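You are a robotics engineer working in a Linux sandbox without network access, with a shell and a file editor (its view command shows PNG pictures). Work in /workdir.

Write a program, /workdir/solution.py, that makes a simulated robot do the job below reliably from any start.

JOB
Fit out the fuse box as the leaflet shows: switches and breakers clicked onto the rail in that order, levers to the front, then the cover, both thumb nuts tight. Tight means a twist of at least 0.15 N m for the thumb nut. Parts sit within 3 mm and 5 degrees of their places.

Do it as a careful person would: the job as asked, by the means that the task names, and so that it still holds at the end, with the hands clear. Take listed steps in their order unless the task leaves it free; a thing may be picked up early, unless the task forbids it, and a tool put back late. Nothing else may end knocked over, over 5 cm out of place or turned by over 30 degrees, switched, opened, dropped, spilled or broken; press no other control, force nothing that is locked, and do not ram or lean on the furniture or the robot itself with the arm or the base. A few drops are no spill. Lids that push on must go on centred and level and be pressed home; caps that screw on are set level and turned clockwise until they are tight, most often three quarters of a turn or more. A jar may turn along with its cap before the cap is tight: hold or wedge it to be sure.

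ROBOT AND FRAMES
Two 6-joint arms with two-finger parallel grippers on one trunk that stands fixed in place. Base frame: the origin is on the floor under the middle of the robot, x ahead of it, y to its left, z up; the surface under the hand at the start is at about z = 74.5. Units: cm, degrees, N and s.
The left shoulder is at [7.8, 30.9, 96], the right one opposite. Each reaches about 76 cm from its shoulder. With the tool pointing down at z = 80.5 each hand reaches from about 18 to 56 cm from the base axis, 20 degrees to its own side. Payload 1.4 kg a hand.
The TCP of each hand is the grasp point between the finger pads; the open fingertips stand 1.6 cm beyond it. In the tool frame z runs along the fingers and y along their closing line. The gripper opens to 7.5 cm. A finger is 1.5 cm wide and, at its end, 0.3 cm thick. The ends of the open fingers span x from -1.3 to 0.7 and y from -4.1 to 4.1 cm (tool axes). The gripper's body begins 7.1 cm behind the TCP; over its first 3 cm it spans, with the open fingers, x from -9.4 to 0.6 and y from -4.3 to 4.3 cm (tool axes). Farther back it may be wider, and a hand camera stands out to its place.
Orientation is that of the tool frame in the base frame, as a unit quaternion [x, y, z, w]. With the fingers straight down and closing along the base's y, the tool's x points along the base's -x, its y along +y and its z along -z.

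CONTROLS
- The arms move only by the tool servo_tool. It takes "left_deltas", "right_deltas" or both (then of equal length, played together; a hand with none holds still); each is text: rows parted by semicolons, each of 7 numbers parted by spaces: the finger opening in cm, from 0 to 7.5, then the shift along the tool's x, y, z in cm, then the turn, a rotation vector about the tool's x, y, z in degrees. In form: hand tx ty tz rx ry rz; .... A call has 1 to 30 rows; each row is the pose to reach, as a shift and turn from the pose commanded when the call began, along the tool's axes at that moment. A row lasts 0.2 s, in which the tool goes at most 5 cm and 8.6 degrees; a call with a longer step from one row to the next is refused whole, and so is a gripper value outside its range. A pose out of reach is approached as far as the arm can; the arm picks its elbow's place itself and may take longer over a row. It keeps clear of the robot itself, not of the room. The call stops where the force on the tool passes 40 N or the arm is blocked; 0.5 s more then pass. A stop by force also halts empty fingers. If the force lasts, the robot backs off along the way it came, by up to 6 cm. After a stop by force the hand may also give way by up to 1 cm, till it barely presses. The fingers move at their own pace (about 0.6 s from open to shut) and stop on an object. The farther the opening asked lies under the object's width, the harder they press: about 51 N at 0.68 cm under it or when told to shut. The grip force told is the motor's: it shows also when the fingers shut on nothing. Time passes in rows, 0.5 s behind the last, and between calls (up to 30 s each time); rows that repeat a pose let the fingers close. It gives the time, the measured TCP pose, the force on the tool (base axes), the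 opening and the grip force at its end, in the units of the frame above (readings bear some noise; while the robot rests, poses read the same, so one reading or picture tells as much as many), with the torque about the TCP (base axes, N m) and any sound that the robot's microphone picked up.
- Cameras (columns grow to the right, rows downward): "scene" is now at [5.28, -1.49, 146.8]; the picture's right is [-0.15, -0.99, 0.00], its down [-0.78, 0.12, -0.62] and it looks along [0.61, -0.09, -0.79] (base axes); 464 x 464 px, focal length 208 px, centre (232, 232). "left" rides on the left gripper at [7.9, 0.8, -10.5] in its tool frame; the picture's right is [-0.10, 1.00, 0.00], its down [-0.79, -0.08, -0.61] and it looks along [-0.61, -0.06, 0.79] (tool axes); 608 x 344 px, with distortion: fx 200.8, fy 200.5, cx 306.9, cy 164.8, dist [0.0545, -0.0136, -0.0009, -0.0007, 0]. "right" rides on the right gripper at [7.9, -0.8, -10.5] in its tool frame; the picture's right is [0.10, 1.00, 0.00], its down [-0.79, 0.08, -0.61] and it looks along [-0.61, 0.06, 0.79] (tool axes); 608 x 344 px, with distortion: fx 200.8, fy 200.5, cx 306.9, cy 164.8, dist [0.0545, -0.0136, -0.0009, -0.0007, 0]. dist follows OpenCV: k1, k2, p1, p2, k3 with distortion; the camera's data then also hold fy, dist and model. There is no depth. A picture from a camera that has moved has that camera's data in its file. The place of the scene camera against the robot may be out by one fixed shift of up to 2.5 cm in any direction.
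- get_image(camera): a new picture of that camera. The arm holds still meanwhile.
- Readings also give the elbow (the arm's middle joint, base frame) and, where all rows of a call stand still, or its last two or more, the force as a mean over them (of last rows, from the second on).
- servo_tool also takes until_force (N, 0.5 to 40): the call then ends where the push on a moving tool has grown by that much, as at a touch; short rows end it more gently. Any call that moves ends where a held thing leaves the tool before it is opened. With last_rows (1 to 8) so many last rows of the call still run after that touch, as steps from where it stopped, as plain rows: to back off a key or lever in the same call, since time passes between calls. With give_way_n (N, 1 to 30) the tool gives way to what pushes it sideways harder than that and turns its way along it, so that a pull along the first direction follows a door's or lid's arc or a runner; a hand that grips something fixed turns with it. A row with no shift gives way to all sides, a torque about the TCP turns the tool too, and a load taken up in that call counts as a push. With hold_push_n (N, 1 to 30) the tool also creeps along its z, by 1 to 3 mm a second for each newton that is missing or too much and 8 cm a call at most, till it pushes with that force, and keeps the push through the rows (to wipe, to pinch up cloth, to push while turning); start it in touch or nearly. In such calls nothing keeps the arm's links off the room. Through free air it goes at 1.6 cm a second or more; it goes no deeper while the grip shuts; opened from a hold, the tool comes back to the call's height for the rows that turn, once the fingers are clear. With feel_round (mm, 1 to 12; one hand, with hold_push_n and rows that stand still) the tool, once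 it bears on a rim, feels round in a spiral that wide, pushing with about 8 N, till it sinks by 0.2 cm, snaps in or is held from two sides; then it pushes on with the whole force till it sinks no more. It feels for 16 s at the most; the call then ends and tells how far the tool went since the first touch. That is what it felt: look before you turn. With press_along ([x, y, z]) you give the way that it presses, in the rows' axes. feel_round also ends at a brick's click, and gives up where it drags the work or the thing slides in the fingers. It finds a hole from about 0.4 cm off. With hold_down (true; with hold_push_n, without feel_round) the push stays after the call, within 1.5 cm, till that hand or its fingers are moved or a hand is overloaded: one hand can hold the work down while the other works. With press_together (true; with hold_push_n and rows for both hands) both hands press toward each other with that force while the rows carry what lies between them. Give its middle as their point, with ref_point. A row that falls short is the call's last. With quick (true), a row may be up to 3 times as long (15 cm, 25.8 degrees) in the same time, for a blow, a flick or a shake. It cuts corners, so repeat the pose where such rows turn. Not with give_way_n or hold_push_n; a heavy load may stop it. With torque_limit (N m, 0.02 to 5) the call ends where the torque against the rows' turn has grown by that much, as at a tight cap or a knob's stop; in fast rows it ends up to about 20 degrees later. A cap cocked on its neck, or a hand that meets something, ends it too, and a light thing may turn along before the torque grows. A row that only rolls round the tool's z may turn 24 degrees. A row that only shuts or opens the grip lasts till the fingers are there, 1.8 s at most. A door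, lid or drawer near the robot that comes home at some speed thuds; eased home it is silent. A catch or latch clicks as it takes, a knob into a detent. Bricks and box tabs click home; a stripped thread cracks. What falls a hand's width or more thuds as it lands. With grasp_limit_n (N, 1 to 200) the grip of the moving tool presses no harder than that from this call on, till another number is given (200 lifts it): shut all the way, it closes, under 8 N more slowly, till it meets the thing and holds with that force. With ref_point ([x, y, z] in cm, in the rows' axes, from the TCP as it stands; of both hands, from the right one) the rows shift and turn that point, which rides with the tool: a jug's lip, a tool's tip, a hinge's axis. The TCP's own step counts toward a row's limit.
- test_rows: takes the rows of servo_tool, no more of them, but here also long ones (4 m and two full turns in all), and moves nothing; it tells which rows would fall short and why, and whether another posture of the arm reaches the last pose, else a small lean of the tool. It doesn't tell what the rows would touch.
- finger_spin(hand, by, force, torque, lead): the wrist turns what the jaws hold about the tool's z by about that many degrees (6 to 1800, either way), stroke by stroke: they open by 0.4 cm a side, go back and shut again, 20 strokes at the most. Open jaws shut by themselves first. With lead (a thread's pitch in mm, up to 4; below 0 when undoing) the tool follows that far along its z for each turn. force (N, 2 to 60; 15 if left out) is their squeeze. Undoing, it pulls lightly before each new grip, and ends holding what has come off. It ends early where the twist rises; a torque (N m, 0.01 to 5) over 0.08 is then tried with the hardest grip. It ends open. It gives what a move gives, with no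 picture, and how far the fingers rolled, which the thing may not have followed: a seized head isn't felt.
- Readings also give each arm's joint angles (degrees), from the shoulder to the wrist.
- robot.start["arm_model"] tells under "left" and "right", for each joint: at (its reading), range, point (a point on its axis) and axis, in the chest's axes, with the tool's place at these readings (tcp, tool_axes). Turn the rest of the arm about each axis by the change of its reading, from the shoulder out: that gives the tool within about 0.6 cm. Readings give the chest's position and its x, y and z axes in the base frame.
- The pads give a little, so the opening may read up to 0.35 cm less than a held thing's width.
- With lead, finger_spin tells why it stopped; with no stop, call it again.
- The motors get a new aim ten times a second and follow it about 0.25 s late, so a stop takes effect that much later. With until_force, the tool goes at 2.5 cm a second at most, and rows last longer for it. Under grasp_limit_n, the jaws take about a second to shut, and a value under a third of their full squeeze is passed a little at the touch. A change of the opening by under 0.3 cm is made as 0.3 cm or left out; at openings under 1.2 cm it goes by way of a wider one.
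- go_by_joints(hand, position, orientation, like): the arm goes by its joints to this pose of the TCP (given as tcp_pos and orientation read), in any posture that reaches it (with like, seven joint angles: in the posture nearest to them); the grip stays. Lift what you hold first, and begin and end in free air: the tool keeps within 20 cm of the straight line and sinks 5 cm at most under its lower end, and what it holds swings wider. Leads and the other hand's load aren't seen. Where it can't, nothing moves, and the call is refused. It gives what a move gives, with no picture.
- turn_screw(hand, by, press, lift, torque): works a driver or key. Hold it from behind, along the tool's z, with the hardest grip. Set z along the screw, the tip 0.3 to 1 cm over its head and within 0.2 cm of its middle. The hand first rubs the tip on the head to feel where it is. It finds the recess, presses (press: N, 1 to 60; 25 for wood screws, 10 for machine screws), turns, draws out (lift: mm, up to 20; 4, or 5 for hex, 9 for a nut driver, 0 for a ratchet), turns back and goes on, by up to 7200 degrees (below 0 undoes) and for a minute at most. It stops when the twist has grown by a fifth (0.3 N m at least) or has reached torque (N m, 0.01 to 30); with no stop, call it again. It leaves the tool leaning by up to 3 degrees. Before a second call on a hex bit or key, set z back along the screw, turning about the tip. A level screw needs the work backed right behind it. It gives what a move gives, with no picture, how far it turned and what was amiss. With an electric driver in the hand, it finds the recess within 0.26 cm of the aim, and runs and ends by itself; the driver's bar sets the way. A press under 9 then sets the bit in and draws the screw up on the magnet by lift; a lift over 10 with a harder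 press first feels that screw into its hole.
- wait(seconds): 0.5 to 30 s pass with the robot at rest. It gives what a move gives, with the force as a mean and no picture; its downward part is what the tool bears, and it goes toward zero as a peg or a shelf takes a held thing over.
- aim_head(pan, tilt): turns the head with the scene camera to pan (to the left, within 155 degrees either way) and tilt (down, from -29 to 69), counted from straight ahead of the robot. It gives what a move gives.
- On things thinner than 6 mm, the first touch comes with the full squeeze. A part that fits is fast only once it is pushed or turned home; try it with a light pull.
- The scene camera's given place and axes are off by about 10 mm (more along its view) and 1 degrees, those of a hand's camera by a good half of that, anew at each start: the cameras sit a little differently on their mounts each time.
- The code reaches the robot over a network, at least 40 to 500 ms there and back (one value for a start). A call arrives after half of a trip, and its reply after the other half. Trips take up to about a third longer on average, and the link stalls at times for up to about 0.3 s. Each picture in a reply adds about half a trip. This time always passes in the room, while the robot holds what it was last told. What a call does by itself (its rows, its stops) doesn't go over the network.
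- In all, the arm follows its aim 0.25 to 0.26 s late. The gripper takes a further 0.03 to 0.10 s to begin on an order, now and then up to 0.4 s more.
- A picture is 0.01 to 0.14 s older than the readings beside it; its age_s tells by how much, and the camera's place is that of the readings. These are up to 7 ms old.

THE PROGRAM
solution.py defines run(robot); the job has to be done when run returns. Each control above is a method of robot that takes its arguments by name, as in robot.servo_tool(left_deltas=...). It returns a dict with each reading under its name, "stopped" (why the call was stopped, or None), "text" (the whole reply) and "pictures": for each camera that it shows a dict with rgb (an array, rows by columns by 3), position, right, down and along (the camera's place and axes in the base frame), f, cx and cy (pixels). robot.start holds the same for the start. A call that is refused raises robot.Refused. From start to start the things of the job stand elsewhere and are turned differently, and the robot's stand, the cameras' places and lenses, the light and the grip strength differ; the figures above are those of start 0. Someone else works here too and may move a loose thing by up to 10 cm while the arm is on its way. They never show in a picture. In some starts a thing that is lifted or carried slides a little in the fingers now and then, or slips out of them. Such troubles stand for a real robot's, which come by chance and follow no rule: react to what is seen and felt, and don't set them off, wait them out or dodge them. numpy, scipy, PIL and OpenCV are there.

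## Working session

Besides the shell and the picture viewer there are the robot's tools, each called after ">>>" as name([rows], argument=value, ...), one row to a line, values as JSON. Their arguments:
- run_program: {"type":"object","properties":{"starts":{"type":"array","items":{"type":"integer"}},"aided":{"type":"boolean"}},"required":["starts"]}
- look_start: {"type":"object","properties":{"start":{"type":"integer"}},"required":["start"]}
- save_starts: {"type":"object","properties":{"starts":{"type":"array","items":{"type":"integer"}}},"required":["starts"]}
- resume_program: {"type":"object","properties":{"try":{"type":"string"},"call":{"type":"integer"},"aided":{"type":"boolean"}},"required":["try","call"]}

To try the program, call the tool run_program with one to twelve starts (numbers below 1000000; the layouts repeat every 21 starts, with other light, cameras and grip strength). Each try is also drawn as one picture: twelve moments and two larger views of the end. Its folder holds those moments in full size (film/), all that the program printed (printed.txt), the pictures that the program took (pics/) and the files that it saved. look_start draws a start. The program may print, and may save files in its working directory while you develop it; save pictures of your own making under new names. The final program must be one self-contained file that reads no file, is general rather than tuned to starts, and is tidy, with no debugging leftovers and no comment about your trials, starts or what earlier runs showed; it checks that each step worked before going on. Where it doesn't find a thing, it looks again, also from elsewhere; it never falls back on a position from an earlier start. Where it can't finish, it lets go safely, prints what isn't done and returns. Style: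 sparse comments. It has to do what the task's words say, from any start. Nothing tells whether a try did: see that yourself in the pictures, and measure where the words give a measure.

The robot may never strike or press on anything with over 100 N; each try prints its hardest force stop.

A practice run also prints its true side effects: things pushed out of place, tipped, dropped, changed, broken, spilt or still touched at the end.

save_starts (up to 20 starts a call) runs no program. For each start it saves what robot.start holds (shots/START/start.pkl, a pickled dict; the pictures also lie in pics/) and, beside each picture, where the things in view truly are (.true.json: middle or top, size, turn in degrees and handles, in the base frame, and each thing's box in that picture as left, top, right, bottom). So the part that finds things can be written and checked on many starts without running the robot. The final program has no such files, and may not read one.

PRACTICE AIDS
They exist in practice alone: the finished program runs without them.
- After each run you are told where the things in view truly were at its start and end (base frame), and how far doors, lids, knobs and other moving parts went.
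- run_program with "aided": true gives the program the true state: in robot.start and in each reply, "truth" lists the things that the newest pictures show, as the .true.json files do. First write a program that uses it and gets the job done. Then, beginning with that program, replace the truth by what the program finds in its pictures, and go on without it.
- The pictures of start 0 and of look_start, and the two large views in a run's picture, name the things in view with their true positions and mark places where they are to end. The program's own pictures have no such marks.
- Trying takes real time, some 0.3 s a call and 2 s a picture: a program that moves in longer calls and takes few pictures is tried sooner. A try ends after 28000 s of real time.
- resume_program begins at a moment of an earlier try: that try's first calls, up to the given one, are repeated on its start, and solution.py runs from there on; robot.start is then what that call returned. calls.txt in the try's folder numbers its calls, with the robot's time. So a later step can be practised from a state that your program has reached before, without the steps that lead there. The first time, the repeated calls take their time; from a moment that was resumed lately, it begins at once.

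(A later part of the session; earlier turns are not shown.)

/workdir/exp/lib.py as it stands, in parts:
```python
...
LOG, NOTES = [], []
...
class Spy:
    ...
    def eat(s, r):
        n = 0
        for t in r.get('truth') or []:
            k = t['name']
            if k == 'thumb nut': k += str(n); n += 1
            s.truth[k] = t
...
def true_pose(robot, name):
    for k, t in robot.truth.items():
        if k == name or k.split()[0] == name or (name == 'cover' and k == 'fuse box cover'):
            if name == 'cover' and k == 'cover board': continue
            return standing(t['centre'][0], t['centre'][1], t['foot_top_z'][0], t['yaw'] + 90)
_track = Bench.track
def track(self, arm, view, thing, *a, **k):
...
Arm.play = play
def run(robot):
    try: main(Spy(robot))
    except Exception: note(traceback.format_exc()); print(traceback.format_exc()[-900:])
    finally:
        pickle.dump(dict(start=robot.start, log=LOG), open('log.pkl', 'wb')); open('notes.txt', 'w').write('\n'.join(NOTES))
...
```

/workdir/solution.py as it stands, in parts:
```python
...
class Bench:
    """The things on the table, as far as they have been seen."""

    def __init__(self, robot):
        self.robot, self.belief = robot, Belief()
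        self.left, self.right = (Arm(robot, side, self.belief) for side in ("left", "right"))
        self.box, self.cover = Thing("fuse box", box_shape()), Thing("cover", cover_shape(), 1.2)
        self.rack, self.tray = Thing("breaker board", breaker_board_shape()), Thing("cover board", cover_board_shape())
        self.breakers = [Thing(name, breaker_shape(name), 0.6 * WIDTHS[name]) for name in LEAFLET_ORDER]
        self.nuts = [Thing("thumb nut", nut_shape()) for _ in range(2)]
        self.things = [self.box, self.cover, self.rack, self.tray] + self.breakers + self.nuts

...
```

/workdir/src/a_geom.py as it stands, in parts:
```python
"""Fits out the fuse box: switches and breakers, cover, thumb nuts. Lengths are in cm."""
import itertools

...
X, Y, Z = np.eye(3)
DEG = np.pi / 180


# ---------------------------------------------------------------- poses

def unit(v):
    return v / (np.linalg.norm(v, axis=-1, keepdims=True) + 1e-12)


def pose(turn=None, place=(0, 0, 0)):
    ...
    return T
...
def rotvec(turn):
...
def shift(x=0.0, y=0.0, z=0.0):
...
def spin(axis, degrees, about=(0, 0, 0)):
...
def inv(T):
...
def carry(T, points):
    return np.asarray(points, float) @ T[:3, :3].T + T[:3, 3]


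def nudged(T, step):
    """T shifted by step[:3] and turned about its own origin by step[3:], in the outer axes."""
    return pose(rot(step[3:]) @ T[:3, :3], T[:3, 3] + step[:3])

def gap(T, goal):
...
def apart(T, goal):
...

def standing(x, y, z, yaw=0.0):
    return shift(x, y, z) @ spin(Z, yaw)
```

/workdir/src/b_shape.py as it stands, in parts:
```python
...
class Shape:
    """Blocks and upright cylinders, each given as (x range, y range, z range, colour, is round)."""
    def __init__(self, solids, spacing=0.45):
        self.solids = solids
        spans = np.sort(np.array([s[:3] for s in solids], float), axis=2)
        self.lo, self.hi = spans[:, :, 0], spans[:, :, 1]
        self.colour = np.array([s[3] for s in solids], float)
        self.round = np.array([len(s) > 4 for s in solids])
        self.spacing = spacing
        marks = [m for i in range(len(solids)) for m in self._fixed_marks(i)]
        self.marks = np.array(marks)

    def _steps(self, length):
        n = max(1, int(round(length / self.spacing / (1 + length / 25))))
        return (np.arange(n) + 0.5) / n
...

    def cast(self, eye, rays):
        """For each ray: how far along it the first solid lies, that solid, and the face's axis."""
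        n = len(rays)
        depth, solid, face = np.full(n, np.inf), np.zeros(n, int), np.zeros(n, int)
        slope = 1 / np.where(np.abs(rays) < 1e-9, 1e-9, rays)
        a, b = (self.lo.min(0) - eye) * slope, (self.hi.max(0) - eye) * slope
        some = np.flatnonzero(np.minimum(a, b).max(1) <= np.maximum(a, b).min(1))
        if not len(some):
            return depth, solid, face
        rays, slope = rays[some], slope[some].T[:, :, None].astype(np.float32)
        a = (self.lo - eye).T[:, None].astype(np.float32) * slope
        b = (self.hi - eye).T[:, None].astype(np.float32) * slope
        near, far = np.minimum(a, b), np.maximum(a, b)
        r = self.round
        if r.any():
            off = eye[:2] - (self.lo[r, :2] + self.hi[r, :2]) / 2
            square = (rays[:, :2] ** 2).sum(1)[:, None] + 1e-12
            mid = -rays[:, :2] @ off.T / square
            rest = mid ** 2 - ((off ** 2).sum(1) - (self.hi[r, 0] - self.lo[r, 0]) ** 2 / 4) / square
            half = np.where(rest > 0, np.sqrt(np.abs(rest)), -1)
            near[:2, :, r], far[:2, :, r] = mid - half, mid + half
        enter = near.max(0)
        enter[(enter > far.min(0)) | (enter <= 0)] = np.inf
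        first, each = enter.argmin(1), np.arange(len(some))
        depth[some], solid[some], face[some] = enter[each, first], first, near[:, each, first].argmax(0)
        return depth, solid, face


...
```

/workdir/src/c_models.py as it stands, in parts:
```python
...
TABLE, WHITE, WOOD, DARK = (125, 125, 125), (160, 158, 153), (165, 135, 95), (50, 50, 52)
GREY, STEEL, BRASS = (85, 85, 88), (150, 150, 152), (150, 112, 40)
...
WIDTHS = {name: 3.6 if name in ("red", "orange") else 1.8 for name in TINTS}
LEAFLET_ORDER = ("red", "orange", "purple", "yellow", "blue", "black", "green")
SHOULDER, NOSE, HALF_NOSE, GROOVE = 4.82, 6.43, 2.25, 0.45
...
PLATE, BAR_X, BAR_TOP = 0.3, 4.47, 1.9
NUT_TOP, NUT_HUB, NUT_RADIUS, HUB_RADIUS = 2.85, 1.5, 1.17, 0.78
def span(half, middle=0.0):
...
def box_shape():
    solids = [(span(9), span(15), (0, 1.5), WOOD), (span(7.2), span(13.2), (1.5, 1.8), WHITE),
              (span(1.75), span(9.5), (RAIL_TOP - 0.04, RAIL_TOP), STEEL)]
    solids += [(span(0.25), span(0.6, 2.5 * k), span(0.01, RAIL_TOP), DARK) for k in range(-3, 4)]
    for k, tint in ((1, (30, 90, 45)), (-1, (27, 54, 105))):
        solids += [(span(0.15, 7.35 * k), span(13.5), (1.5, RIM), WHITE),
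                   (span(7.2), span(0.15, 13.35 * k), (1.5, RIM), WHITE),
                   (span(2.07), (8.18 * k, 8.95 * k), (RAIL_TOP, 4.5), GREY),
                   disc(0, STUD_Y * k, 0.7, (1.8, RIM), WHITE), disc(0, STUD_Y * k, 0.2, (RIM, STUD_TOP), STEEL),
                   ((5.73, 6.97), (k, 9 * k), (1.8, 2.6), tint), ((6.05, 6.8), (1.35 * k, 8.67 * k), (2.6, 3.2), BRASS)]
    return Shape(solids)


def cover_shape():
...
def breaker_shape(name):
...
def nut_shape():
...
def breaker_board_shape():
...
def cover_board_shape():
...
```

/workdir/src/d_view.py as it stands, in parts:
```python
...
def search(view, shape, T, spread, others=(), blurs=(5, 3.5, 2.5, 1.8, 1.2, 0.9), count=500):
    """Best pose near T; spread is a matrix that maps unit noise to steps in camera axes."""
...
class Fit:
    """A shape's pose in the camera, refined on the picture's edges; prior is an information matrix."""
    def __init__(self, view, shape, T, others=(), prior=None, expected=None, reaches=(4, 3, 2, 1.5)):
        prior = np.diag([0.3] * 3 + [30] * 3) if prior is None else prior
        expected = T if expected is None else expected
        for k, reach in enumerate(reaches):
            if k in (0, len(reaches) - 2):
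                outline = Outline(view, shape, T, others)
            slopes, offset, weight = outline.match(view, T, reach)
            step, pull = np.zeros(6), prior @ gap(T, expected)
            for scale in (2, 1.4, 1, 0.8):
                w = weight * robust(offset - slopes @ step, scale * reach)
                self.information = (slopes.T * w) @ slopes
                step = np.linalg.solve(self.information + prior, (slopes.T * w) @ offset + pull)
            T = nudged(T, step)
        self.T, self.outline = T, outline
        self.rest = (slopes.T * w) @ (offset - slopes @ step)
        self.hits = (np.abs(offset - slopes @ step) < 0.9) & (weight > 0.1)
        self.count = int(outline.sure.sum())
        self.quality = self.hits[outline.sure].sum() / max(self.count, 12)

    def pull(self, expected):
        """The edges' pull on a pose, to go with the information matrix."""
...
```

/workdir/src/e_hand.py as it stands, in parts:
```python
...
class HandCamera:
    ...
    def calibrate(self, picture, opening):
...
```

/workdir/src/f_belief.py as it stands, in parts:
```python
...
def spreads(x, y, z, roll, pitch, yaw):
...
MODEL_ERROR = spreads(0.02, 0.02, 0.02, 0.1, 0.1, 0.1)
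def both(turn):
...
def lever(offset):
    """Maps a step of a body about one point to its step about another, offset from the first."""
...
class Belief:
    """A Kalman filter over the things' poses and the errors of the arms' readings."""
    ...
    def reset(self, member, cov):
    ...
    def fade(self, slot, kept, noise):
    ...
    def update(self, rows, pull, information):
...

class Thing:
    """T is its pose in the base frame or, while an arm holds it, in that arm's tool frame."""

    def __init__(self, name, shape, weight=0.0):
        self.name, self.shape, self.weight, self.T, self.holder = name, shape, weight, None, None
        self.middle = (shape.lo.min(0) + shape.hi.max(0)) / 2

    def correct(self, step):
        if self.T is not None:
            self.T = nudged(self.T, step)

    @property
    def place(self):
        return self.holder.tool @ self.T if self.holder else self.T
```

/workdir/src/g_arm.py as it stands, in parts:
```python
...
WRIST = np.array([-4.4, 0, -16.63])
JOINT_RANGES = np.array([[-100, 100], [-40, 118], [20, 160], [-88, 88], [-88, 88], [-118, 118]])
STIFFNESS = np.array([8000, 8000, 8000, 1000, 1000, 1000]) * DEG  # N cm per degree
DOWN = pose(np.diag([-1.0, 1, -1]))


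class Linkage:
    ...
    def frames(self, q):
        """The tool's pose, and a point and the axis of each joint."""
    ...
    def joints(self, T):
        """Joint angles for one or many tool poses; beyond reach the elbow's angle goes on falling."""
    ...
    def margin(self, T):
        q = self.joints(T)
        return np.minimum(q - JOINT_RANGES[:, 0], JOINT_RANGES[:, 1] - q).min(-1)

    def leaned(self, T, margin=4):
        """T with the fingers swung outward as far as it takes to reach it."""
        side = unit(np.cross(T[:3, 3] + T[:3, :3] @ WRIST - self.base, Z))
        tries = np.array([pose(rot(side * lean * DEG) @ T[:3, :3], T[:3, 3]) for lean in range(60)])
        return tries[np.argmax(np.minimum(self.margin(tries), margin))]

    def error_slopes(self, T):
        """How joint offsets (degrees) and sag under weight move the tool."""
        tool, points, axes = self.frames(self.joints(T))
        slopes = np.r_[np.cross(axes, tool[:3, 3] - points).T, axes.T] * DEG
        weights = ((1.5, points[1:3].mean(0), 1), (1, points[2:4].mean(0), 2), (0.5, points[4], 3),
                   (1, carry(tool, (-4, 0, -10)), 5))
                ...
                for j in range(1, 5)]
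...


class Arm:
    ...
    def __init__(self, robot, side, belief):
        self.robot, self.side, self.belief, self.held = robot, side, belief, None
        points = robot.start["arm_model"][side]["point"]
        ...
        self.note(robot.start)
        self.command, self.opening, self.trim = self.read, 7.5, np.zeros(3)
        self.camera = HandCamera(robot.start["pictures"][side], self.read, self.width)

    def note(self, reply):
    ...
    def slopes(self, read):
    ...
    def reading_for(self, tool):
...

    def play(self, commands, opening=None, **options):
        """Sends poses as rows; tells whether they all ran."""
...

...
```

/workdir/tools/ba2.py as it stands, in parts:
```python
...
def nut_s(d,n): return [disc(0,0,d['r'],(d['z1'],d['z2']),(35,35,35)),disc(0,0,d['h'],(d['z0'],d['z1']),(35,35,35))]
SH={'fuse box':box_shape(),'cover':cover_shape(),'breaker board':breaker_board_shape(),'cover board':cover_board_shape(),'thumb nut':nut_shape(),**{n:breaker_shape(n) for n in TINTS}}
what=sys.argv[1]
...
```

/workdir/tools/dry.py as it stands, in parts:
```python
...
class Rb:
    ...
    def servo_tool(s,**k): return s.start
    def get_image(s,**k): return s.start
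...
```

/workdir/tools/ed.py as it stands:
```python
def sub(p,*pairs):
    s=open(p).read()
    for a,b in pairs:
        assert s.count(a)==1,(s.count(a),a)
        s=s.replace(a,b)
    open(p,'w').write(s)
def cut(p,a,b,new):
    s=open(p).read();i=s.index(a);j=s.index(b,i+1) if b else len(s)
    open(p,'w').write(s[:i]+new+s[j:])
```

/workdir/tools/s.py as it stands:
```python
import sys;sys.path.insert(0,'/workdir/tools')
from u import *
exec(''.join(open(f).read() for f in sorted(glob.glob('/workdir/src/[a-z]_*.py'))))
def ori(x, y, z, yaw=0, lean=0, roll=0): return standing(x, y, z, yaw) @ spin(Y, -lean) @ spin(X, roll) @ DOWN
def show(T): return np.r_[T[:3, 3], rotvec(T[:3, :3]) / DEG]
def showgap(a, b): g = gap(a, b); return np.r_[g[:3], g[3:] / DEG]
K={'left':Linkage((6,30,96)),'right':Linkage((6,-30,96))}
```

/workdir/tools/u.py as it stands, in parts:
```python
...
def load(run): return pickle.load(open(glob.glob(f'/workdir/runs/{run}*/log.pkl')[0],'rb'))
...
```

View /workdir/v/a.png

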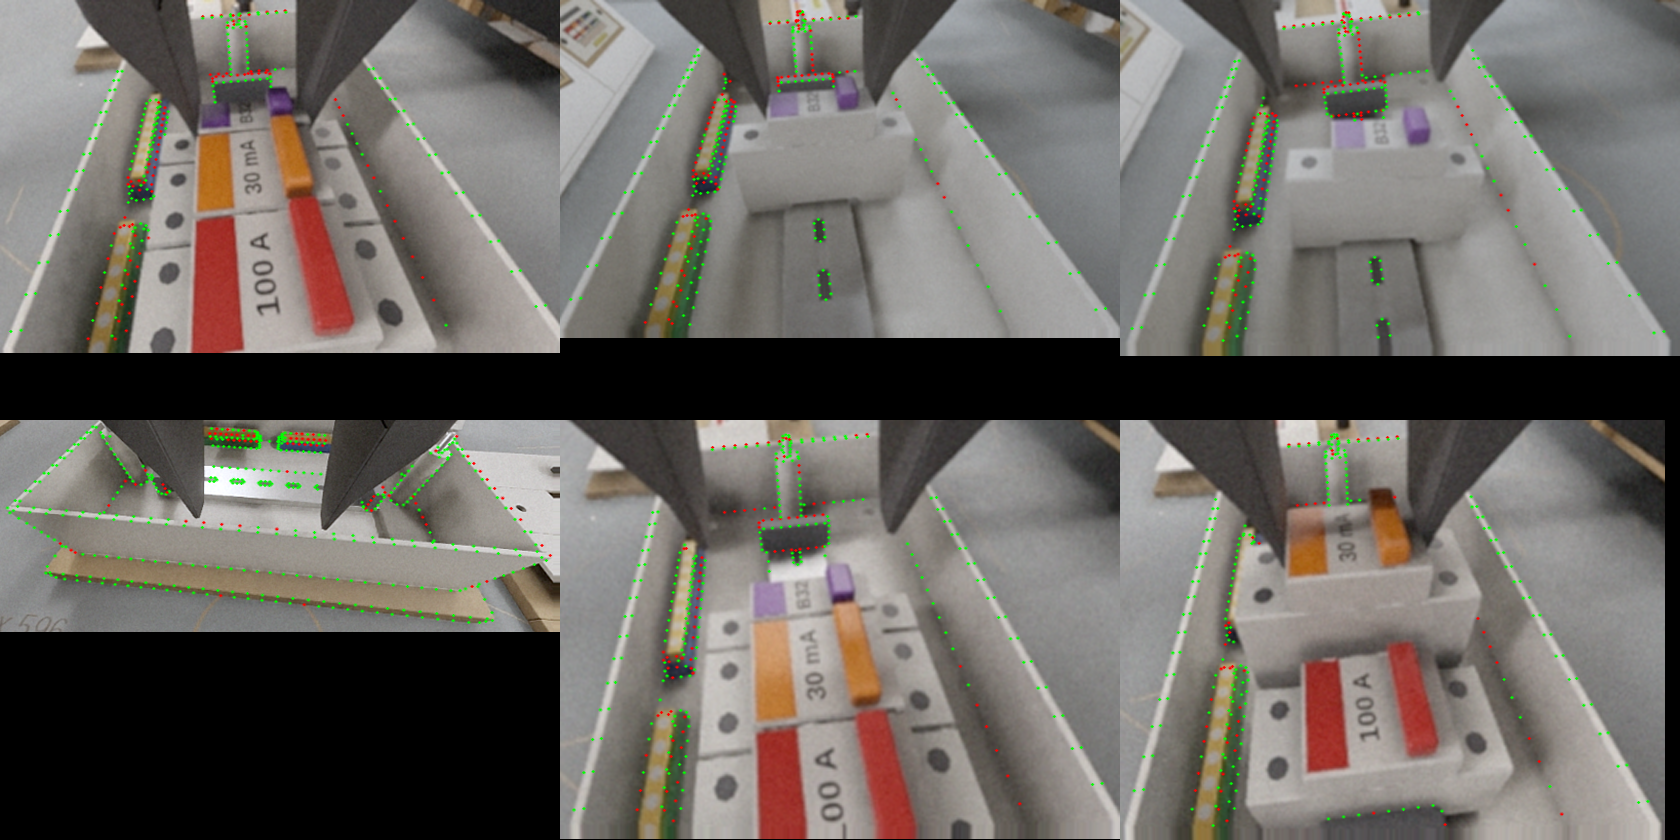

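```bash
cd /workdir; cat > /tmp/e.py <<'E'
import sys;sys.path.insert(0,'/workdir/tools')
from ed import *
sub('src/a_geom.py',('''DEG = np.pi / 180
''','''DEG = np.pi / 180
TABLE_Z = 74.5


class Setback(Exception):
    """A step went otherwise than planned."""
'''),('''    return np.asarray(points, float) @ T[:3, :3].T + T[:3, 3]
''','''    return np.asarray(points, float) @ T[:3, :3].T + T[:3, 3]


def carry_each(poses, points):
    return points @ poses[:, :3, :3].transpose(0, 2, 1) + poses[:, None, :3, 3]
'''),('''def standing(x, y, z, yaw=0.0):
    return shift(x, y, z) @ spin(Z, yaw)
''','''def standing(x, y, z, yaw=0.0):
    return shift(x, y, z) @ spin(Z, yaw)


def pointing(yaw=0.0, lean=0.0, skew=0.0):
    """A tool that points down, its fingers swung away from the camera by lean and sideways by skew."""
    return spin(Z, yaw) @ spin(Y, -lean) @ spin(X, skew) @ spin(Y, 180)
'''))
sub('src/b_shape.py',('''        self.marks = np.array(marks)
''','''        self.marks = np.array(marks)
        self.skin = self.points(self.marks)
        self.middle = (self.lo.min(0) + self.hi.max(0)) / 2
'''),('''    def cast(self, eye, rays):
''','''    def joined(self, other, offset):
        moved = [(*np.add(solid[:3], np.array(offset)[:, None]), *solid[3:]) for solid in other.solids]
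        return Shape(self.solids + moved, self.spacing)

    def distance(self, points, most):
        """Signed distance of points from the shape, told up to most."""
        found = np.full(len(points), float(most))
        near = np.flatnonzero(((points > self.lo.min(0) - most) & (points < self.hi.max(0) + most)).all(1))
        for lo, hi, is_round in zip(self.lo, self.hi, self.round):
            if len(near) and hi[2] - lo[2] > 0.03:
                off, half = np.abs(points[near] - (lo + hi) / 2), (hi - lo) / 2
                out = np.c_[np.hypot(off[:, 0], off[:, 1]), off[:, 2]] - half[1:] if is_round else off - half
                away = np.linalg.norm(np.maximum(out, 0), axis=1) + np.minimum(out.max(1), 0)
                found[near] = np.minimum(found[near], away)
        return found

    def cast(self, eye, rays):
'''))
sub('src/c_models.py',('''((5.73, 6.97), (k, 9 * k), (1.8, 2.6), tint), ((6.05, 6.8), (1.35 * k, 8.67 * k), (2.6, 3.2), BRASS)]''',
'''((5.74, 6.98), (k, 9 * k), (1.8, 2.7), tint), ((6.1, 6.98), (1.35 * k, 8.55 * k), (2.7, 3.12), BRASS)]'''))
sub('src/d_view.py',('''        self.count = int(outline.sure.sum())
        self.quality = self.hits[outline.sure].sum() / max(self.count, 12)
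''','''        worth = np.where(outline.sure, 1, 0.5)
        self.count = worth.sum()
        self.quality = worth @ self.hits / max(self.count, 30)
'''))
cut('src/f_belief.py','class Thing:',None,'''class Thing:
    """T is its pose in the base frame or, while an arm holds it, in that arm's tool frame."""

    def __init__(self, name, shape, grips=(), weight=0.0, stances=(np.eye(4),)):
        self.name, self.shape, self.grips, self.weight = name, shape, grips, weight
        self.stances = [shift(z=-carry(turn, shape.skin)[:, 2].min()) @ turn for turn in stances]
        self.stances = [shift(*-carry(T, shape.middle)[:2]) @ T for T in self.stances]
        self.T = self.holder = self.grip = None

    def correct(self, step):
        if self.T is not None:
            self.T = nudged(self.T, step)

    @property
    def place(self):
        return self.holder.tool @ self.T if self.holder else self.T

    @property
    def middle(self):
        return carry(self.place, self.shape.middle)
''')
sub('src/g_arm.py',('[20, 160], [-88, 88], [-88, 88], [-118, 118]])','[24, 150], [-87, 87], [-80, 80], [-117, 117]])\nJOINT_RESERVES = np.array([4, 4, 12, 4, 4, 4])'),
('''DOWN = pose(np.diag([-1.0, 1, -1]))
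''',''),('@ DOWN)','@ pointing())'),
('''        q = self.joints(T)
        return np.minimum(q - JOINT_RANGES[:, 0], JOINT_RANGES[:, 1] - q).min(-1)
''','''        """About how many cm of error the joints' ranges leave room for."""
        q = self.joints(T)
        return (np.minimum(q - JOINT_RANGES[:, 0], JOINT_RANGES[:, 1] - q) / JOINT_RESERVES).min(-1)
'''),
('''    def leaned(self, T, margin=4):
        """T with the fingers swung outward as far as it takes to reach it."""
''','''    def leaned(self, T, margin=1.0):
        """T with the fingers swung outward as far as it takes to reach it."""
        if self.margin(T) >= margin:
            return T
'''),
('''    def error_slopes(self, T):''','''    def sweep(self, T, goal):
        """Poses on the way that the joints take by themselves."""
        q, to = self.joints(T), self.joints(goal)
        return [self.frames(angles)[0] for angles in np.linspace(q, to, int(np.abs(to - q).max() / 3) + 2)]

    def error_slopes(self, T):'''),
('self.command, self.opening, self.trim = self.read, 7.5, np.zeros(3)','self.command, self.opening, self.trim, self.heard = self.read, 7.5, np.zeros(3), ""'))
cut('src/g_arm.py','    def play(',None,'''    def play(self, commands, opening=None):
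        self.opening = self.opening if opening is None else opening
        for first in range(0, len(commands), 30):
            rows = [inv(self.command) @ T for T in commands[first:first + 30]]
            text = "; ".join(" ".join(f"{value:.4f}" for value in (self.opening, *T[:3, 3], *rotvec(T[:3, :3]) / DEG))
                             for T in rows)
            self.note(self.robot.servo_tool(**{self.side + "_deltas": text}))
            self.heard += "".join(line for line in self.reply["text"].splitlines() if line.startswith("heard"))
            self.command = commands[first + len(rows) - 1]
            if self.reply["stopped"] or "as far as the arm can" in self.reply["text"]:
                self.command = self.read
            if self.reply["stopped"] or (self.held and self.width < EMPTY):
                raise Setback(self.reply["stopped"] or f"the {self.held.name} left the fingers")

    def steps(self, commands, pace):
        """Evenly spaced rows along a chain of commands."""
        chain = [self.command] + list(commands)
        lengths = [np.max(np.divide(apart(a, b), (pace, min(7.5, 3 * pace)))) + 1e-6 for a, b in zip(chain, chain[1:])]
        reached = np.r_[0, np.cumsum(lengths)]
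        marks = np.interp(np.linspace(0, reached[-1], int(reached[-1]) + 2), reached, range(len(chain)))[1:-1]
        return [nudged(chain[int(m)], gap(chain[int(m)], chain[int(m) + 1]) * (m % 1)) for m in marks] + chain[-1:]

    def command_for(self, tool, force=(0, 0, 0), at=None):
        """The command under which the soft joints keep this pose while the tool bears its load and pushes."""
        read = self.links.leaned(shift(*self.trim) @ self.reading_for(tool), 0.1)
        if self.links.margin(read) < -0.3:
            raise Setback("a pose is out of reach")
        q = self.links.joints(read)
        _, points, axes = self.links.frames(q)
        torques = np.cross((tool[:3, 3] if at is None else at) - points, force)
        if self.held:
            middle = carry(tool @ self.held.T, self.held.shape.middle)
            torques = torques + np.cross(middle - points, self.held.weight * Z)
        q += (torques * axes).sum(1) / STIFFNESS
        return self.links.frames(np.clip(q, *JOINT_RANGES.T))[0]

    def move(self, *tools, force=(0, 0, 0), at=None, pace=1.5, rest=0, opening=None):
        rows = self.steps([self.command_for(tool, force, at) for tool in tools], pace)
        self.play(rows + rows[-1:] * rest, opening)

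    def push(self, tool, forces, at=None, pace=1.5, rest=0):
        rows = self.steps([self.command_for(tool, force, at) for force in forces], pace)
        self.play(rows + rows[-1:] * rest)

    def settle(self, tool, point=(0, 0, 0), within=0.12, tries=3):
        """Goes to a pose in free air and trims away what a point of the tool falls short by; tells the rest."""
        for left in range(tries, -1, -1):
            self.move(tool, rest=1)
            short = carry(tool, point) - carry(self.tool, point)
            if not left or not within < np.linalg.norm(short) < 1.5:
                return np.linalg.norm(short)
            self.trim = np.clip(self.trim + 0.8 * short, -0.9, 0.9)

    def fingers(self, opening):
        self.play([self.command] * 2, opening)
''')
sub('src/g_arm.py',('STIFFNESS = ','EMPTY = 0.4\nSTIFFNESS = '))
E
python3 /tmp/e.py
cat > src/c_z_grips.py <<'E'


# ---------------------------------------------------------------- the hand, and the ways to grip the parts

PAD = np.array([0, 0, 0.75])
FINGERTIP = np.array([[0.82, 0, 1.62], [-0.66, 0, 1.63], [-1.4, 0, 0.85]])


@functools.lru_cache(None)
def hand_points(opening):
    """Points all over the hand, and the extra room that each should have."""
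    points = []
    for back in (-1.6, -1.3, -0.9, -0.5, 0, 0.5, 1, 1.7, 2.4, 3.4, 4.5, 5.8):
        heel = np.interp(back, (-1.6, 2.4, 4.5), (-0.66, -4.44, -9))
        thickness = np.interp(back, (-1.6, 0.66, 4, 5.2), (0.3, 0.73, 2.1, 2.5))
        points += [(x, side * (opening / 2 + y), -back)
                   for x in np.linspace(heel, 0.75, 6 + int(back)) for y in (0, thickness) for side in (1, -1)]
    points += itertools.product(np.linspace(-9.4, 0.7, 5), (-4.5, -1.5, 1.5, 4.5), (-7,))
    points += itertools.product((-9.4, 0.7), (-4.5, 0, 4.5), (-10, -14, -19, -25))
    points += [(x, y, z) for x, z in ((9.6, -9.2), (11, -11), (6.2, -11.8), (7.6, -13.6)) for y in (-2.6, 0, 2.6)]
    points = np.array(points)
    return points, 0.05 * np.linalg.norm(points * (1, 0, 1) - PAD, axis=1)


class Grip:
    """T is the tool's pose in the part's frame; a part can be fitted only from a final grip."""

    def __init__(self, T, width, cost, final=False):
        self.T, self.width, self.cost, self.final = T, width, cost, final


def pinch(point, turn):
    return shift(*point) @ turn @ shift(*-PAD)


def free_of(shape, grips):
    return [g for g in grips if shape.distance(carry(g.T, hand_points(g.width + 0.3)[0]), 1).min() > 0.05]


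@functools.lru_cache(None)
def breaker_grips(width):
    grips = []
    for yaw, lean, y in itertools.product((-90, 90), (-65, -55, -45, -30, -15, 0, 12, 20, 28, 36, 45, 55, 65), (-0.4, 0, 0.4)):
        T = pinch((0, y, 0), pointing(yaw, lean))
        T = shift(z=SHOULDER + 0.17 - carry(T, FINGERTIP)[:, 2].min()) @ T
        grips.append(Grip(T, 2 * HALF_NOSE, abs(lean - 12) / 30 + abs(y) / 2, -16 < lean < 46))
    for yaw, lean in itertools.product((0, 180), range(-180, 180, 15)):
        for x, z in ((0, 4.6), (0, 2.8), (2.6, 3.2), (-2.6, 3.2)):
            grips.append(Grip(pinch((x, 0, z), pointing(yaw, lean)), width - 0.12, 0.3 + abs(x) / 3 + (z < 4) / 3))
        for x, low, high in ((0.7, GROOVE, NOSE), (3.2, 0, SHOULDER), (-3.2, 0, SHOULDER)):
            for y in {width / 2 - 1.25, 1.25 - width / 2}:
                grips.append(Grip(pinch((x, y, (low + high) / 2), spin(X, 90) @ pointing(yaw, lean)), high - low, 1.5))
    return free_of(breaker_shape(next(name for name in WIDTHS if WIDTHS[name] == width)), grips)


def cover_grips():
    return [Grip(pinch((BAR_X, 0, PLATE + 1.05 + (abs(lean) + abs(skew)) / 90), pointing(yaw, lean, skew)), 1.2,
                 abs(lean) / 30 + abs(skew) / 6, True)
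            for yaw, lean, skew in itertools.product((-90, 90), range(-20, 31, 10), range(-20, 21, 5))]


def nut_grips():
    return [Grip(pinch((0, 0, (NUT_HUB + NUT_TOP) / 2), pointing(yaw, lean)), 2 * NUT_RADIUS, abs(lean) / 90, abs(lean) < 31)
            for yaw, lean in itertools.product(range(0, 360, 15), range(-180, 180, 15))]
E
mv src/c_z_grips.py src/d_grips.py
cat > src/h_see.py <<'E'


# ---------------------------------------------------------------- looking

GOOD_FIT = 0.6
FLAT_SLACKS = spreads(0.08, 0.08, 0, 0, 0, 0.25), spreads(0.9, 0.9, 0, 0, 0, 3)
LOOSE_SLACKS = spreads(0.1, 0.1, 0.02, 0.1, 0.1, 0.6), spreads(0.6, 0.6, 0.3, 4, 4, 6)
HELD_SLACKS = spreads(0.15, 0.02, 0.15, 0.3, 1.5, 0.3), spreads(0.6, 0.05, 0.6, 3, 10, 3)


class Bench:
    """The things on the table, as far as they have been seen."""

    def __init__(self, robot):
        self.robot, self.belief = robot, Belief()
        self.arms = self.left, self.right = [Arm(robot, side, self.belief) for side in ("left", "right")]
        upright, sides = [np.eye(4)], [spin(X, 90), spin(X, -90), spin(Y, 90), spin(Y, -90)]
        self.box, self.cover = Thing("fuse box", box_shape()), Thing("cover", cover_shape(), cover_grips(), 1.2)
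        self.rack, self.tray = Thing("breaker board", breaker_board_shape()), Thing("cover board", cover_board_shape())
        self.breakers = [Thing(name, breaker_shape(name), breaker_grips(WIDTHS[name]), 0.6 * WIDTHS[name], upright + sides)
                         for name in LEAFLET_ORDER]
        self.nuts = [Thing("thumb nut", nut_shape(), nut_grips(), 0, upright + [spin(Y, 85), spin(Y, 180)]) for _ in range(2)]
        self.things = [self.box, self.cover, self.rack, self.tray] + self.breakers + self.nuts
        self.fixtures = [(Shape([((-20, 16), span(45), (80, 90), DARK), ((-20, 10), span(8), (90, 150), DARK)]), np.eye(4))]

    def put(self, thing, T, cov, holder=None):
        thing.T, thing.holder = T, holder
        self.belief.reset(thing, cov)

    def known(self, *but):
        return [thing for thing in self.things if thing.T is not None and thing not in but]

    def picture(self, arm):
        picture = self.robot.get_image(camera=arm.side)["pictures"][arm.side]
        if not arm.held and arm.width > 4 and len(arm.camera.samples) < 4:
            arm.camera.calibrate(picture, arm.width)
        return arm.camera.view(picture, arm.width)

    def track(self, arm, view, thing):
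        """Finds a thing near where it should be; a good fit goes into the belief."""
        camera = arm.camera.tool @ inv(arm.tool)
        expected = camera @ thing.place
        if thing.holder:
            rows = self.belief.slopes((thing, both(arm.camera.tool[:3, :3])))
            slacks, about = HELD_SLACKS, lever(thing.T[:3, 3] - PAD)
        else:
            moved = lever(thing.T[:3, 3] - arm.tool[:3, 3]) @ arm.slopes(arm.read)
            rows = both(camera[:3, :3]) @ self.belief.slopes((thing, np.eye(6)), (arm, -moved))
            slacks, about = LOOSE_SLACKS if thing.grips else FLAT_SLACKS, lever(thing.T[:3, 3] - thing.middle)
        others = [(other.shape, camera @ other.place) for other in self.known(thing)]
        own, best, to_beat = rows[:, thing.slot] @ about, None, GOOD_FIT
        for slack in slacks:
            cov = rows @ self.belief.cov @ rows.T + own @ slack @ own.T + MODEL_ERROR
            prior = np.linalg.inv(cov)
            T = search(view, thing.shape, expected, np.linalg.cholesky(cov), others)
            fit = Fit(view, thing.shape, T, others, prior, expected)
            step = gap(expected, fit.T)
            if fit.quality > to_beat and step @ prior @ step < 45:
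                best, to_beat = (fit, slack), fit.quality
            if to_beat > 0.78 or fit.count < 20:
                break
            to_beat += 0.07
        if best:
            fit, slack = best
            self.belief.fade(thing.slot, 1, about @ slack @ about.T)
            self.belief.update(rows, fit.pull(expected), fit.information)
        return best is not None

    def look(self, arm, *things):
        """Those of the things that a new picture shows where they should be."""
        view = self.picture(arm)
        return [thing for thing in things if thing.T is not None and self.track(arm, view, thing)]

    def landmarks(self, point):
        return [thing for thing in self.known() if not thing.grips and np.linalg.norm(thing.middle - point) < 25]

    def check(self, arm, *things):
        """Looks at things that have to be seen, with the landmarks round them."""
        around = [thing for thing in self.landmarks(arm.tool[:3, 3]) if thing not in things]
        seen = self.look(arm, *sorted(around + list(things), key=lambda thing: (not thing.holder, bool(thing.grips))))
        for thing in things:
            if thing not in seen:
                raise Setback(f"the {thing.name} is not where it should be")
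E
cat > src/i_move.py <<'E'


# ---------------------------------------------------------------- moving about

class Mover(Bench):
    def room(self, points, but=(), most=3.0):
        """How far points are from the table and from what stands on it."""
        flat = points.reshape(-1, 3)
        room = np.minimum(flat[:, 2] - TABLE_Z, most)
        for shape, T in self.fixtures + [(thing.shape, thing.place) for thing in self.known(*but)]:
            room = np.minimum(room, shape.distance(carry(inv(T), flat), most))
        return room.reshape(points.shape[:-1])

    def clearance(self, tools, opening, but=(), load=None):
        points, extra = hand_points(round(opening, 1))
        if load:
            skin = carry(load.T, load.shape.skin[::3])
            points, extra = np.vstack([points, skin]), np.r_[extra, 0.05 * np.linalg.norm(skin, axis=1)]
        return (self.room(carry_each(np.array(tools), points), (*but, load), 4) - extra).min()

    def travel(self, arm, goal, opening=None):
        """Rises as far as the things in the way demand, crosses, and comes down to the goal."""
        for other in self.arms:
            if other is not arm and other.busy:
                self.park(other)
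        arm.busy, arm.trim = True, np.zeros(3)
        start, goal = arm.tool, arm.links.leaned(goal)
        for height in np.arange(min(start[2, 3], goal[2, 3]), TABLE_Z + 30, 2):
            up, down = ([arm.links.leaned(shift(z=rise) @ T) for rise in np.linspace(0, max(height - T[2, 3], 0), 6)]
                        for T in (start, goal))
            across = arm.links.sweep(up[-1], down[-1])
            if self.clearance(across, max(arm.width, opening or 0), load=arm.held) > 1.8:
                break
        else:
            raise Setback("no free way for the arm")
        if up[-1][2, 3] > start[2, 3] + 1:
            arm.move(*up[1:], pace=2)
        arm.move(*across, pace=3 if arm.held else 4, opening=opening)
        if down[-1][2, 3] > goal[2, 3] + 0.01:
            arm.move(*down[::-1], pace=2)

    def park(self, arm):
        arm.busy = False
        self.travel(arm, shift(*arm.links.base * (1, 1.45, 1) + (19, 0, 1)) @ pointing(), None if arm.held else 7.5)
        arm.busy = False

    def vantage(self, arm, point, distance=24.0, turn=0.0, lean=0.0):
        """A tool pose from which the hand's camera sees a point clear of the fingers."""
        out = point - arm.links.base
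        bearing = np.arctan2(out[1], out[0]) / DEG
        aim = inv(arm.camera.tool)[:3, 3] + distance * np.array([-0.37, 0, 0.93])
        tools = np.array([standing(*point, bearing) @ spin(Y, -more) @ pointing(turn - bearing) @ shift(*-aim)
                          for more in np.arange(lean, 55, 3)])
        return tools[np.argmax(np.minimum(arm.links.margin(tools), 1.5))]

    def nearer_arm(self, point):
        return self.left if point[1] > 0 else self.right
E
cat > src/j_plan.py <<'E'


# ---------------------------------------------------------------- choosing grips

def way_in(tool):
    """The upward direction between the fingers, along which they come and go."""
    return unit(Z - tool[2, 1] * tool[:3, 1])


def raised(tool, height):
    return shift(*height * way_in(tool)) @ tool


class Plan:
    """The cheapest chain of grips, with rests on the table between them, that brings a part to its goal."""
    START, GOAL, REGRIP = 0, 1, 4.0

    def __init__(self, bench, thing, goal):
        self.bench, self.thing = bench, thing
        self.holds = [(arm, grip) for arm in bench.arms for grip in thing.grips]
        if thing.holder:
            self.holds.append((thing.holder, self.present_grip()))
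        self.poses = np.array([thing.place, goal] + self.rests())
        self.costs = self.rough_costs()
        self.costs[self.GOAL, [not grip.final for _, grip in self.holds]] = np.inf
        self.openings = {}
        while True:
            chain = self.cheapest()
            untried = [link for link in chain if link not in self.openings]
            if not untried:
                break
            if len(self.openings) > 1500:
                raise Setback(f"no free way to grip the {thing.name}")
            for link in untried:
                self.weigh(*link)
        self.arm, self.grip = self.holds[chain[0][1]]
        self.opening = self.openings[chain[0]]
        stop = chain[0 if thing.holder else 1][0]
        self.rest = None if stop == self.GOAL else self.poses[stop]

    def present_grip(self):
        grip, T = self.thing.grip, inv(self.thing.T)
        slid, turned = apart(grip.T @ shift(*PAD), T @ shift(*PAD))
        return Grip(T, grip.width, 0, grip.final and slid < 0.8 and turned < 25)

    def rests(self):
        sides = [thing.T[1, 3] for thing in self.bench.known() if not thing.grips]
        spots = np.array(list(itertools.product(range(28, 52, 3), np.arange(min(sides), max(sides) + 9, 3), [TABLE_Z])))
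        room = np.full(len(spots), 15.0)
        for other in self.bench.known(self.thing):
            local = carry(inv(other.place), spots + 0.7 * Z)
            room = np.minimum(room, other.shape.distance(local, 15))
        merit = np.where(room > np.ptp(self.thing.shape.skin, axis=0).max() / 2 + 1, np.minimum(room, 11), -np.inf)
        merit -= 0.04 * np.linalg.norm(spots - self.thing.middle, axis=1) + 0.1 * np.abs(spots[:, 0] - 36)
        chosen = []
        while len(chosen) < 5 and merit.max() > -np.inf:
            chosen.append(spots[merit.argmax()])
            merit[np.linalg.norm(spots - chosen[-1], axis=1) < 12] = -np.inf
        return [standing(*spot, yaw) @ stance
                for spot in chosen for stance in self.thing.stances[:3] for yaw in range(0, 360, 20)]

    def rough_costs(self):
        """Cost of each hold at each pose, by reach, lean and the table alone."""
        costs = np.empty((len(self.poses), len(self.holds)))
        for k, (arm, grip) in enumerate(self.holds):
            tools = self.poses @ grip.T
            points, extra = hand_points(round(grip.width + 1, 1))
            lowest = (tools[:, 2, :3] @ points.T - extra).min(1) + tools[:, 2, 3] - TABLE_Z
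            margin = np.minimum(arm.links.margin(tools), arm.links.margin(shift(z=2.5) @ tools) + 0.3)
            cost = grip.cost + np.maximum(2.2 - margin, 0) ** 2 + 1.5 * (1 + tools[:, 2, 2])
            cost += np.abs(arm.links.joints(tools)[:, 4:]).sum(1) / 400
            costs[:, k] = np.where((lowest > 0.02) & (margin > 0.6) & (np.abs(tools[:, 2, 1]) < 0.75), cost, np.inf)
        return costs

    def cheapest(self):
        """Pairs of pose and hold, in the order in which they come."""
        onward = np.where(np.arange(len(self.poses)) == self.GOAL, 0, np.inf)
        usable = len(self.holds) - bool(self.thing.holder)
        for _ in range(4):
            holding = (self.costs + onward[:, None]).min(0)
            onward[2:] = self.REGRIP + (self.costs[2:] + holding)[:, :usable].min(1)
        chain, stop, hold = [], self.START, usable
        while stop != self.GOAL:
            if chain or not self.thing.holder:
                hold = (self.costs[stop] + holding)[:usable].argmin()
                chain.append((stop, hold))
            stop = (self.costs[:, hold] + onward).argmin()
            chain.append((stop, hold))
            if len(chain) > 10 or np.isinf(onward[stop] + sum(self.costs[link] for link in chain)):
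                raise Setback(f"the {self.thing.name} can't be gripped where it is")
        return chain

    def weigh(self, stop, hold):
        """Adds what it costs that other things are near, and picks the opening that suits them."""
        grip = self.holds[hold][1]
        tools = [raised(self.poses[stop] @ grip.T, height) for height in (0, 0.7, 1.5, 2.5, 4)]
        shut = self.bench.clearance(tools, grip.width, [self.thing])
        choices = []
        for play in (1.0, 0.7, 0.4):
            opening = min(grip.width + 2 * play, 7.5)
            choices.append((min(self.bench.clearance(tools, opening, [self.thing]), play - 0.2), opening))
        room, self.openings[stop, hold] = max(choices)
        room = min(room, shut)
        self.costs[stop, hold] += 6 * max(0.3 - room, 0) if room > 0.02 else np.inf
E
cat > src/k_handle.py <<'E'


# ---------------------------------------------------------------- taking and leaving things

class Handler(Mover):
    def pick(self, thing, arm, grip, opening):
        def tool(height):
            return raised(thing.T @ grip.T, height)

        planned = tool(0)
        depth = max((carry(thing.T, thing.shape.skin) - carry(planned, FINGERTIP[0])) @ way_in(planned))
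        depth = float(np.clip(depth, 1.5, 4))
        self.travel(arm, tool(depth + 3), opening)
        self.check(arm, thing)
        if np.any(np.greater(apart(planned, tool(0)), (1.5, 8))):
            raise Setback(f"the {thing.name} has moved")
        arm.settle(tool(depth), within=0.2, tries=2)
        self.check(arm, thing)
        arm.move(tool(depth - 0.3))
        if arm.settle(tool(0), within=0.15, tries=1) > 0.5:
            raise Setback(f"the fingers did not get round the {thing.name}")
        arm.fingers(0)
        if abs(arm.width - grip.width) > 0.6:
            raise Setback(f"the fingers missed the {thing.name}")
        self.hold(arm, thing, grip)
        arm.move(shift(z=2.5) @ arm.tool, pace=0.7)

    def hold(self, arm, thing, grip):
        """From here on the part rides with the tool, squared up by the pads."""
        T = inv(arm.tool) @ thing.T
        pad = T @ grip.T @ shift(*PAD)
        T = shift(y=-pad[1, 3]) @ T
        about = lever(T[:3, 3] - PAD)
        self.put(thing, T, about @ spreads(0.15, 0.05, 0.15, 2, 2, 1.5) @ about.T, arm)
        arm.held, thing.grip = thing, grip

    def release(self, arm, play=0.7):
        thing, tool = arm.held, arm.tool
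        arm.held = None
        self.put(thing, thing.place, spreads(0.2, 0.2, 0.2, 1.5, 1.5, 1.5))
        arm.move(tool)
        arm.fingers(min(arm.width + 2 * play, 7.5))
        arm.move(raised(tool, 2), arm.links.leaned(raised(tool, 4.5)), pace=1)

    def set_down(self, thing, rest):
        arm = thing.holder
        self.travel(arm, shift(z=3) @ rest @ inv(thing.T))
        self.look(arm, thing, *self.landmarks(rest[:3, 3]))
        arm.settle(shift(z=1) @ rest @ inv(thing.T), within=0.25, tries=1)
        arm.move(rest @ inv(thing.T), force=-2 * Z, pace=0.5, rest=1)
        self.release(arm, 1)
        self.look(arm, thing)

    def slide_box(self, yaw, distance):
        """Pulls the box by the inside of the wall that faces against yaw, or pushes that wall from outside."""
        box, pushing = self.box, distance > 0
        wall = -abs(carry(spin(Z, yaw), X) @ (7.5, 13.5, 0))
        if pushing:
            touch, back = shift(wall - 1.8, 0, 6.2) @ pointing(0, 48), shift(-2)
        else:
            touch, back = shift(wall + 1.2, 0, 6.6) @ pointing(0, 10), shift(1.2)
        frame = box.T @ spin(Z, yaw)
        way = carry(spin(Z, yaw), X)
        end = standing(*box.T[:3, 3] + distance * way, yaw) @ touch
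        arm = max(self.arms, key=lambda arm: arm.links.margin(np.array([frame @ back @ touch, end])).min())
        self.travel(arm, shift(z=5) @ frame @ back @ touch, 7.5)
        self.check(arm, box)
        frame = box.T @ spin(Z, yaw)
        if arm.settle(frame @ back @ touch, tries=0) > 1:
            raise Setback("the hand did not get to the box's wall")
        way, force = way * np.sign(distance), 0.8 * box.weight
        arm.move(frame @ touch, force=3 * way, pace=0.7)
        before = arm.tool
        try:
            arm.move(frame @ touch, force=0.8 * force * way, pace=1)
            for _ in range(4):
                arm.move(end, force=force * way, pace=1, rest=2)
                short = (end[:3, 3] - arm.tool[:3, 3]) @ way
                if short < 1:
                    break
                force += min(1.2 * short, 5)
            last = pose(end[:3, :3], arm.tool[:3, 3])
            arm.move(last, shift(*-1.2 * way) @ last, pace=2)
            arm.move(arm.links.leaned(shift(*6 * Z - 1.2 * way) @ last))
        finally:
            moved = (arm.tool[:3, 3] - before[:3, 3] + 1.2 * way) * (1, 1, 0)
            self.put(box, shift(*moved) @ box.T, spreads(1, 1, 0.02, 0.05, 0.05, 3))
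        self.travel(arm, self.vantage(arm, box.middle, 28))
        self.check(arm, box)
E
sed -i 's/self.robot, self.side, self.belief, self.held = robot, side, belief, None/self.robot, self.side, self.belief, self.held, self.busy = robot, side, belief, None, True/' src/g_arm.py
sed -i 's/Thing("fuse box", box_shape())/Thing("fuse box", box_shape(), weight=10)/' src/h_see.py
python3 - <<'E'
import sys;sys.path.insert(0,'/workdir/tools')
from ed import *
cut('/workdir/exp/lib.py','_track = Bench.track','def run(robot)','''FITS = []
_fit = Fit.__init__
def fit_init(self, view, shape, T, others=(), prior=None, expected=None, *a, **k):
    _fit(self, view, shape, T, others, prior, expected, *a, **k)
    s = gap(expected, self.T) if expected is not None else None
    self.chi = s @ prior @ s if s is not None else 0; FITS.append(self)
Fit.__init__ = fit_init
_track = Bench.track
def track(self, arm, view, thing, *a, **k):
    t0 = time.process_time(); before = inv(arm.tool) @ thing.place; FITS.clear()
    ok = _track(self, arm, view, thing, *a, **k)
    fit = max(FITS, key=lambda f: f.quality)
    LOG[-1].setdefault('fits', []).append((thing.name, fit.T, carry(fit.T, fit.outline.points), fit.hits, fit.outline.sure))
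    LOG[-1].update(mount=arm.camera.tool, tool=arm.tool, read=arm.read, width=arm.width, world=[(t.name, t.place) for t in self.known()])
    note('   fit' if ok else '   NOFIT', thing.name, *['q%.2f/%d/x%d' % (f.quality, f.count, f.chi) for f in FITS], 'at', show(thing.place), 'chg', showgap(before, inv(arm.tool) @ thing.place), '%.1fs' % (time.process_time() - t0))
    return ok
Bench.track = track
_play = Arm.play
def play(self, *a, **k):
    try: return _play(self, *a, **k)
    finally: LOG[-1].update(cmd=self.command, read=self.read, side=self.side)
Arm.play = play
_plan = Plan.__init__
def plan(self, bench, thing, *a, **k):
    t0 = time.process_time(); _plan(self, bench, thing, *a, **k)
    out = []
    for s, h in self.cheapest():
        arm, g = self.holds[h]; T = self.poses[s] @ g.T
        out.append(f'{arm.side[0]} w{g.width:.1f} at {np.round(T[:3, 3])} z{np.round(T[:3, 2], 1)} m{arm.links.margin(T):.1f} c{self.costs[s, h]:.1f}')
    note('PLAN', thing.name, ' > '.join(out), len(self.openings), '%.1fs' % (time.process_time() - t0))
Plan.__init__ = plan
_sb = Setback.__init__
def sb(self, *a): _sb(self, *a); note('SETBACK', *a)
Setback.__init__ = sb
''')
sub('/workdir/exp/lib.py',('return standing(x, y, z, yaw) @ spin(Y, -lean) @ spin(X, roll) @ DOWN','return shift(x, y, z) @ pointing(yaw, lean, roll)'))
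sub('/workdir/tools/s.py',('return standing(x, y, z, yaw) @ spin(Y, -lean) @ spin(X, roll) @ DOWN','return shift(x, y, z) @ pointing(yaw, lean, roll)'))
sub('/workdir/src/a_geom.py',('import itertools','import functools\nimport itertools'))
E
cat > /tmp/t.py <<'E'
exec(open('/workdir/tools/s.py').read())
np.set_printoptions(precision=1)
gs=[g for g in breaker_grips(1.8) if g.final];print(len(breaker_grips(1.8)),len(breaker_grips(3.6)))
def m(s,T,h=3): return min(K[s].margin(T),K[s].margin(shift(z=h)@T))
for bx,by in itertools.product((36,38,40),(-1,-3,-5,-7.5)):
    print(bx,by,'green',np.array([m('left',ori(bx,by-7.2,83.3,-90,l)) for l in(12,20,28)]),'red',np.array([m('left',ori(bx,by+6.3,83.3,-90,l)) for l in(0,12)]),
     'cover',np.array([m('right',ori(bx+4.5,by,83.7,90,l)) for l in(0,10,20,30)]),
     'nutL by R',np.array([max(m('right',ori(bx,by+11.8,86,y,l),1.5) for y in(0,45,90)) for l in(0,15,30)]),'by L',np.array([m('left',ori(bx,by+11.8,86,-35),1.5)]),'nutR',np.array([m('right',ori(bx,by-11.8,86,25),1.5)]))
E
python3 /tmp/t.py
```

```text
296 278
36 -1 green [2.6 3.8 4.7] red [5.  4.3] cover [2.6 3.7 4.7 4.7] nutL by R [-1.6  2.   4.7] by L [5.] nutR [4.7]
36 -3 green [1.7 3.1 4.2] red [4.5 4.7] cover [3.2 4.2 5.  4.4] nutL by R [-1.6  2.8  5.1] by L [5.] nutR [4.4]
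36 -5 green [0.1 2.4 3.7] red [4. 5.] cover [3.7 4.6 4.8 4.2] nutL by R [0.8 3.5 5.1] by L [4.7] nutR [4.2]
36 -7.5 green [-1.5  1.1  2.9] red [3.3 4.6] cover [4.3 5.  4.5 3.9] nutL by R [2.1 4.2 5. ] by L [4.2] nutR [4.]
38 -1 green [1.9 3.2 4.2] red [4.5 4.7] cover [1.8 3.1 4.2 5. ] nutL by R [-2.1  1.2  4.3] by L [4.9] nutR [5.2]
38 -3 green [0.6 2.5 3.7] red [4.1 5.1] cover [2.5 3.6 4.5 4.9] nutL by R [-1.6  2.2  4.9] by L [4.5] nutR [4.9]
38 -5 green [-1.2  1.6  3.1] red [3.5 4.7] cover [3.1 4.1 4.8 4.7] nutL by R [-1.5  3.   5. ] by L [4.1] nutR [4.7]
38 -7.5 green [-1.9 -0.9  2.2] red [2.7 4.1] cover [3.7 4.5 5.  4.4] nutL by R [1.2 3.7 5.1] by L [3.6] nutR [4.5]
40 -1 green [0.9 2.6 3.7] red [4. 5.] cover [0.5 2.4 3.5 4.5] nutL by R [-2.6 -0.9  3.9] by L [4.3] nutR [4.6]
40 -3 green [-1.1  1.8  3.2] red [3.5 4.6] cover [1.6 2.9 3.9 4.7] nutL by R [-2.1  1.4  4.4] by L [4.] nutR [4.9]
40 -5 green [-1.6  0.5  2.5] red [2.9 4.2] cover [2.4 3.4 4.3 5. ] nutL by R [-1.6  2.3  4.9] by L [3.5] nutR [5.1]
40 -7.5 green [-2.4 -1.3  1.4] red [2.  3.6] cover [3.1 3.9 4.7 4.9] nutL by R [-1.6  3.2  4.9] by L [2.9] nutR [5.]
```

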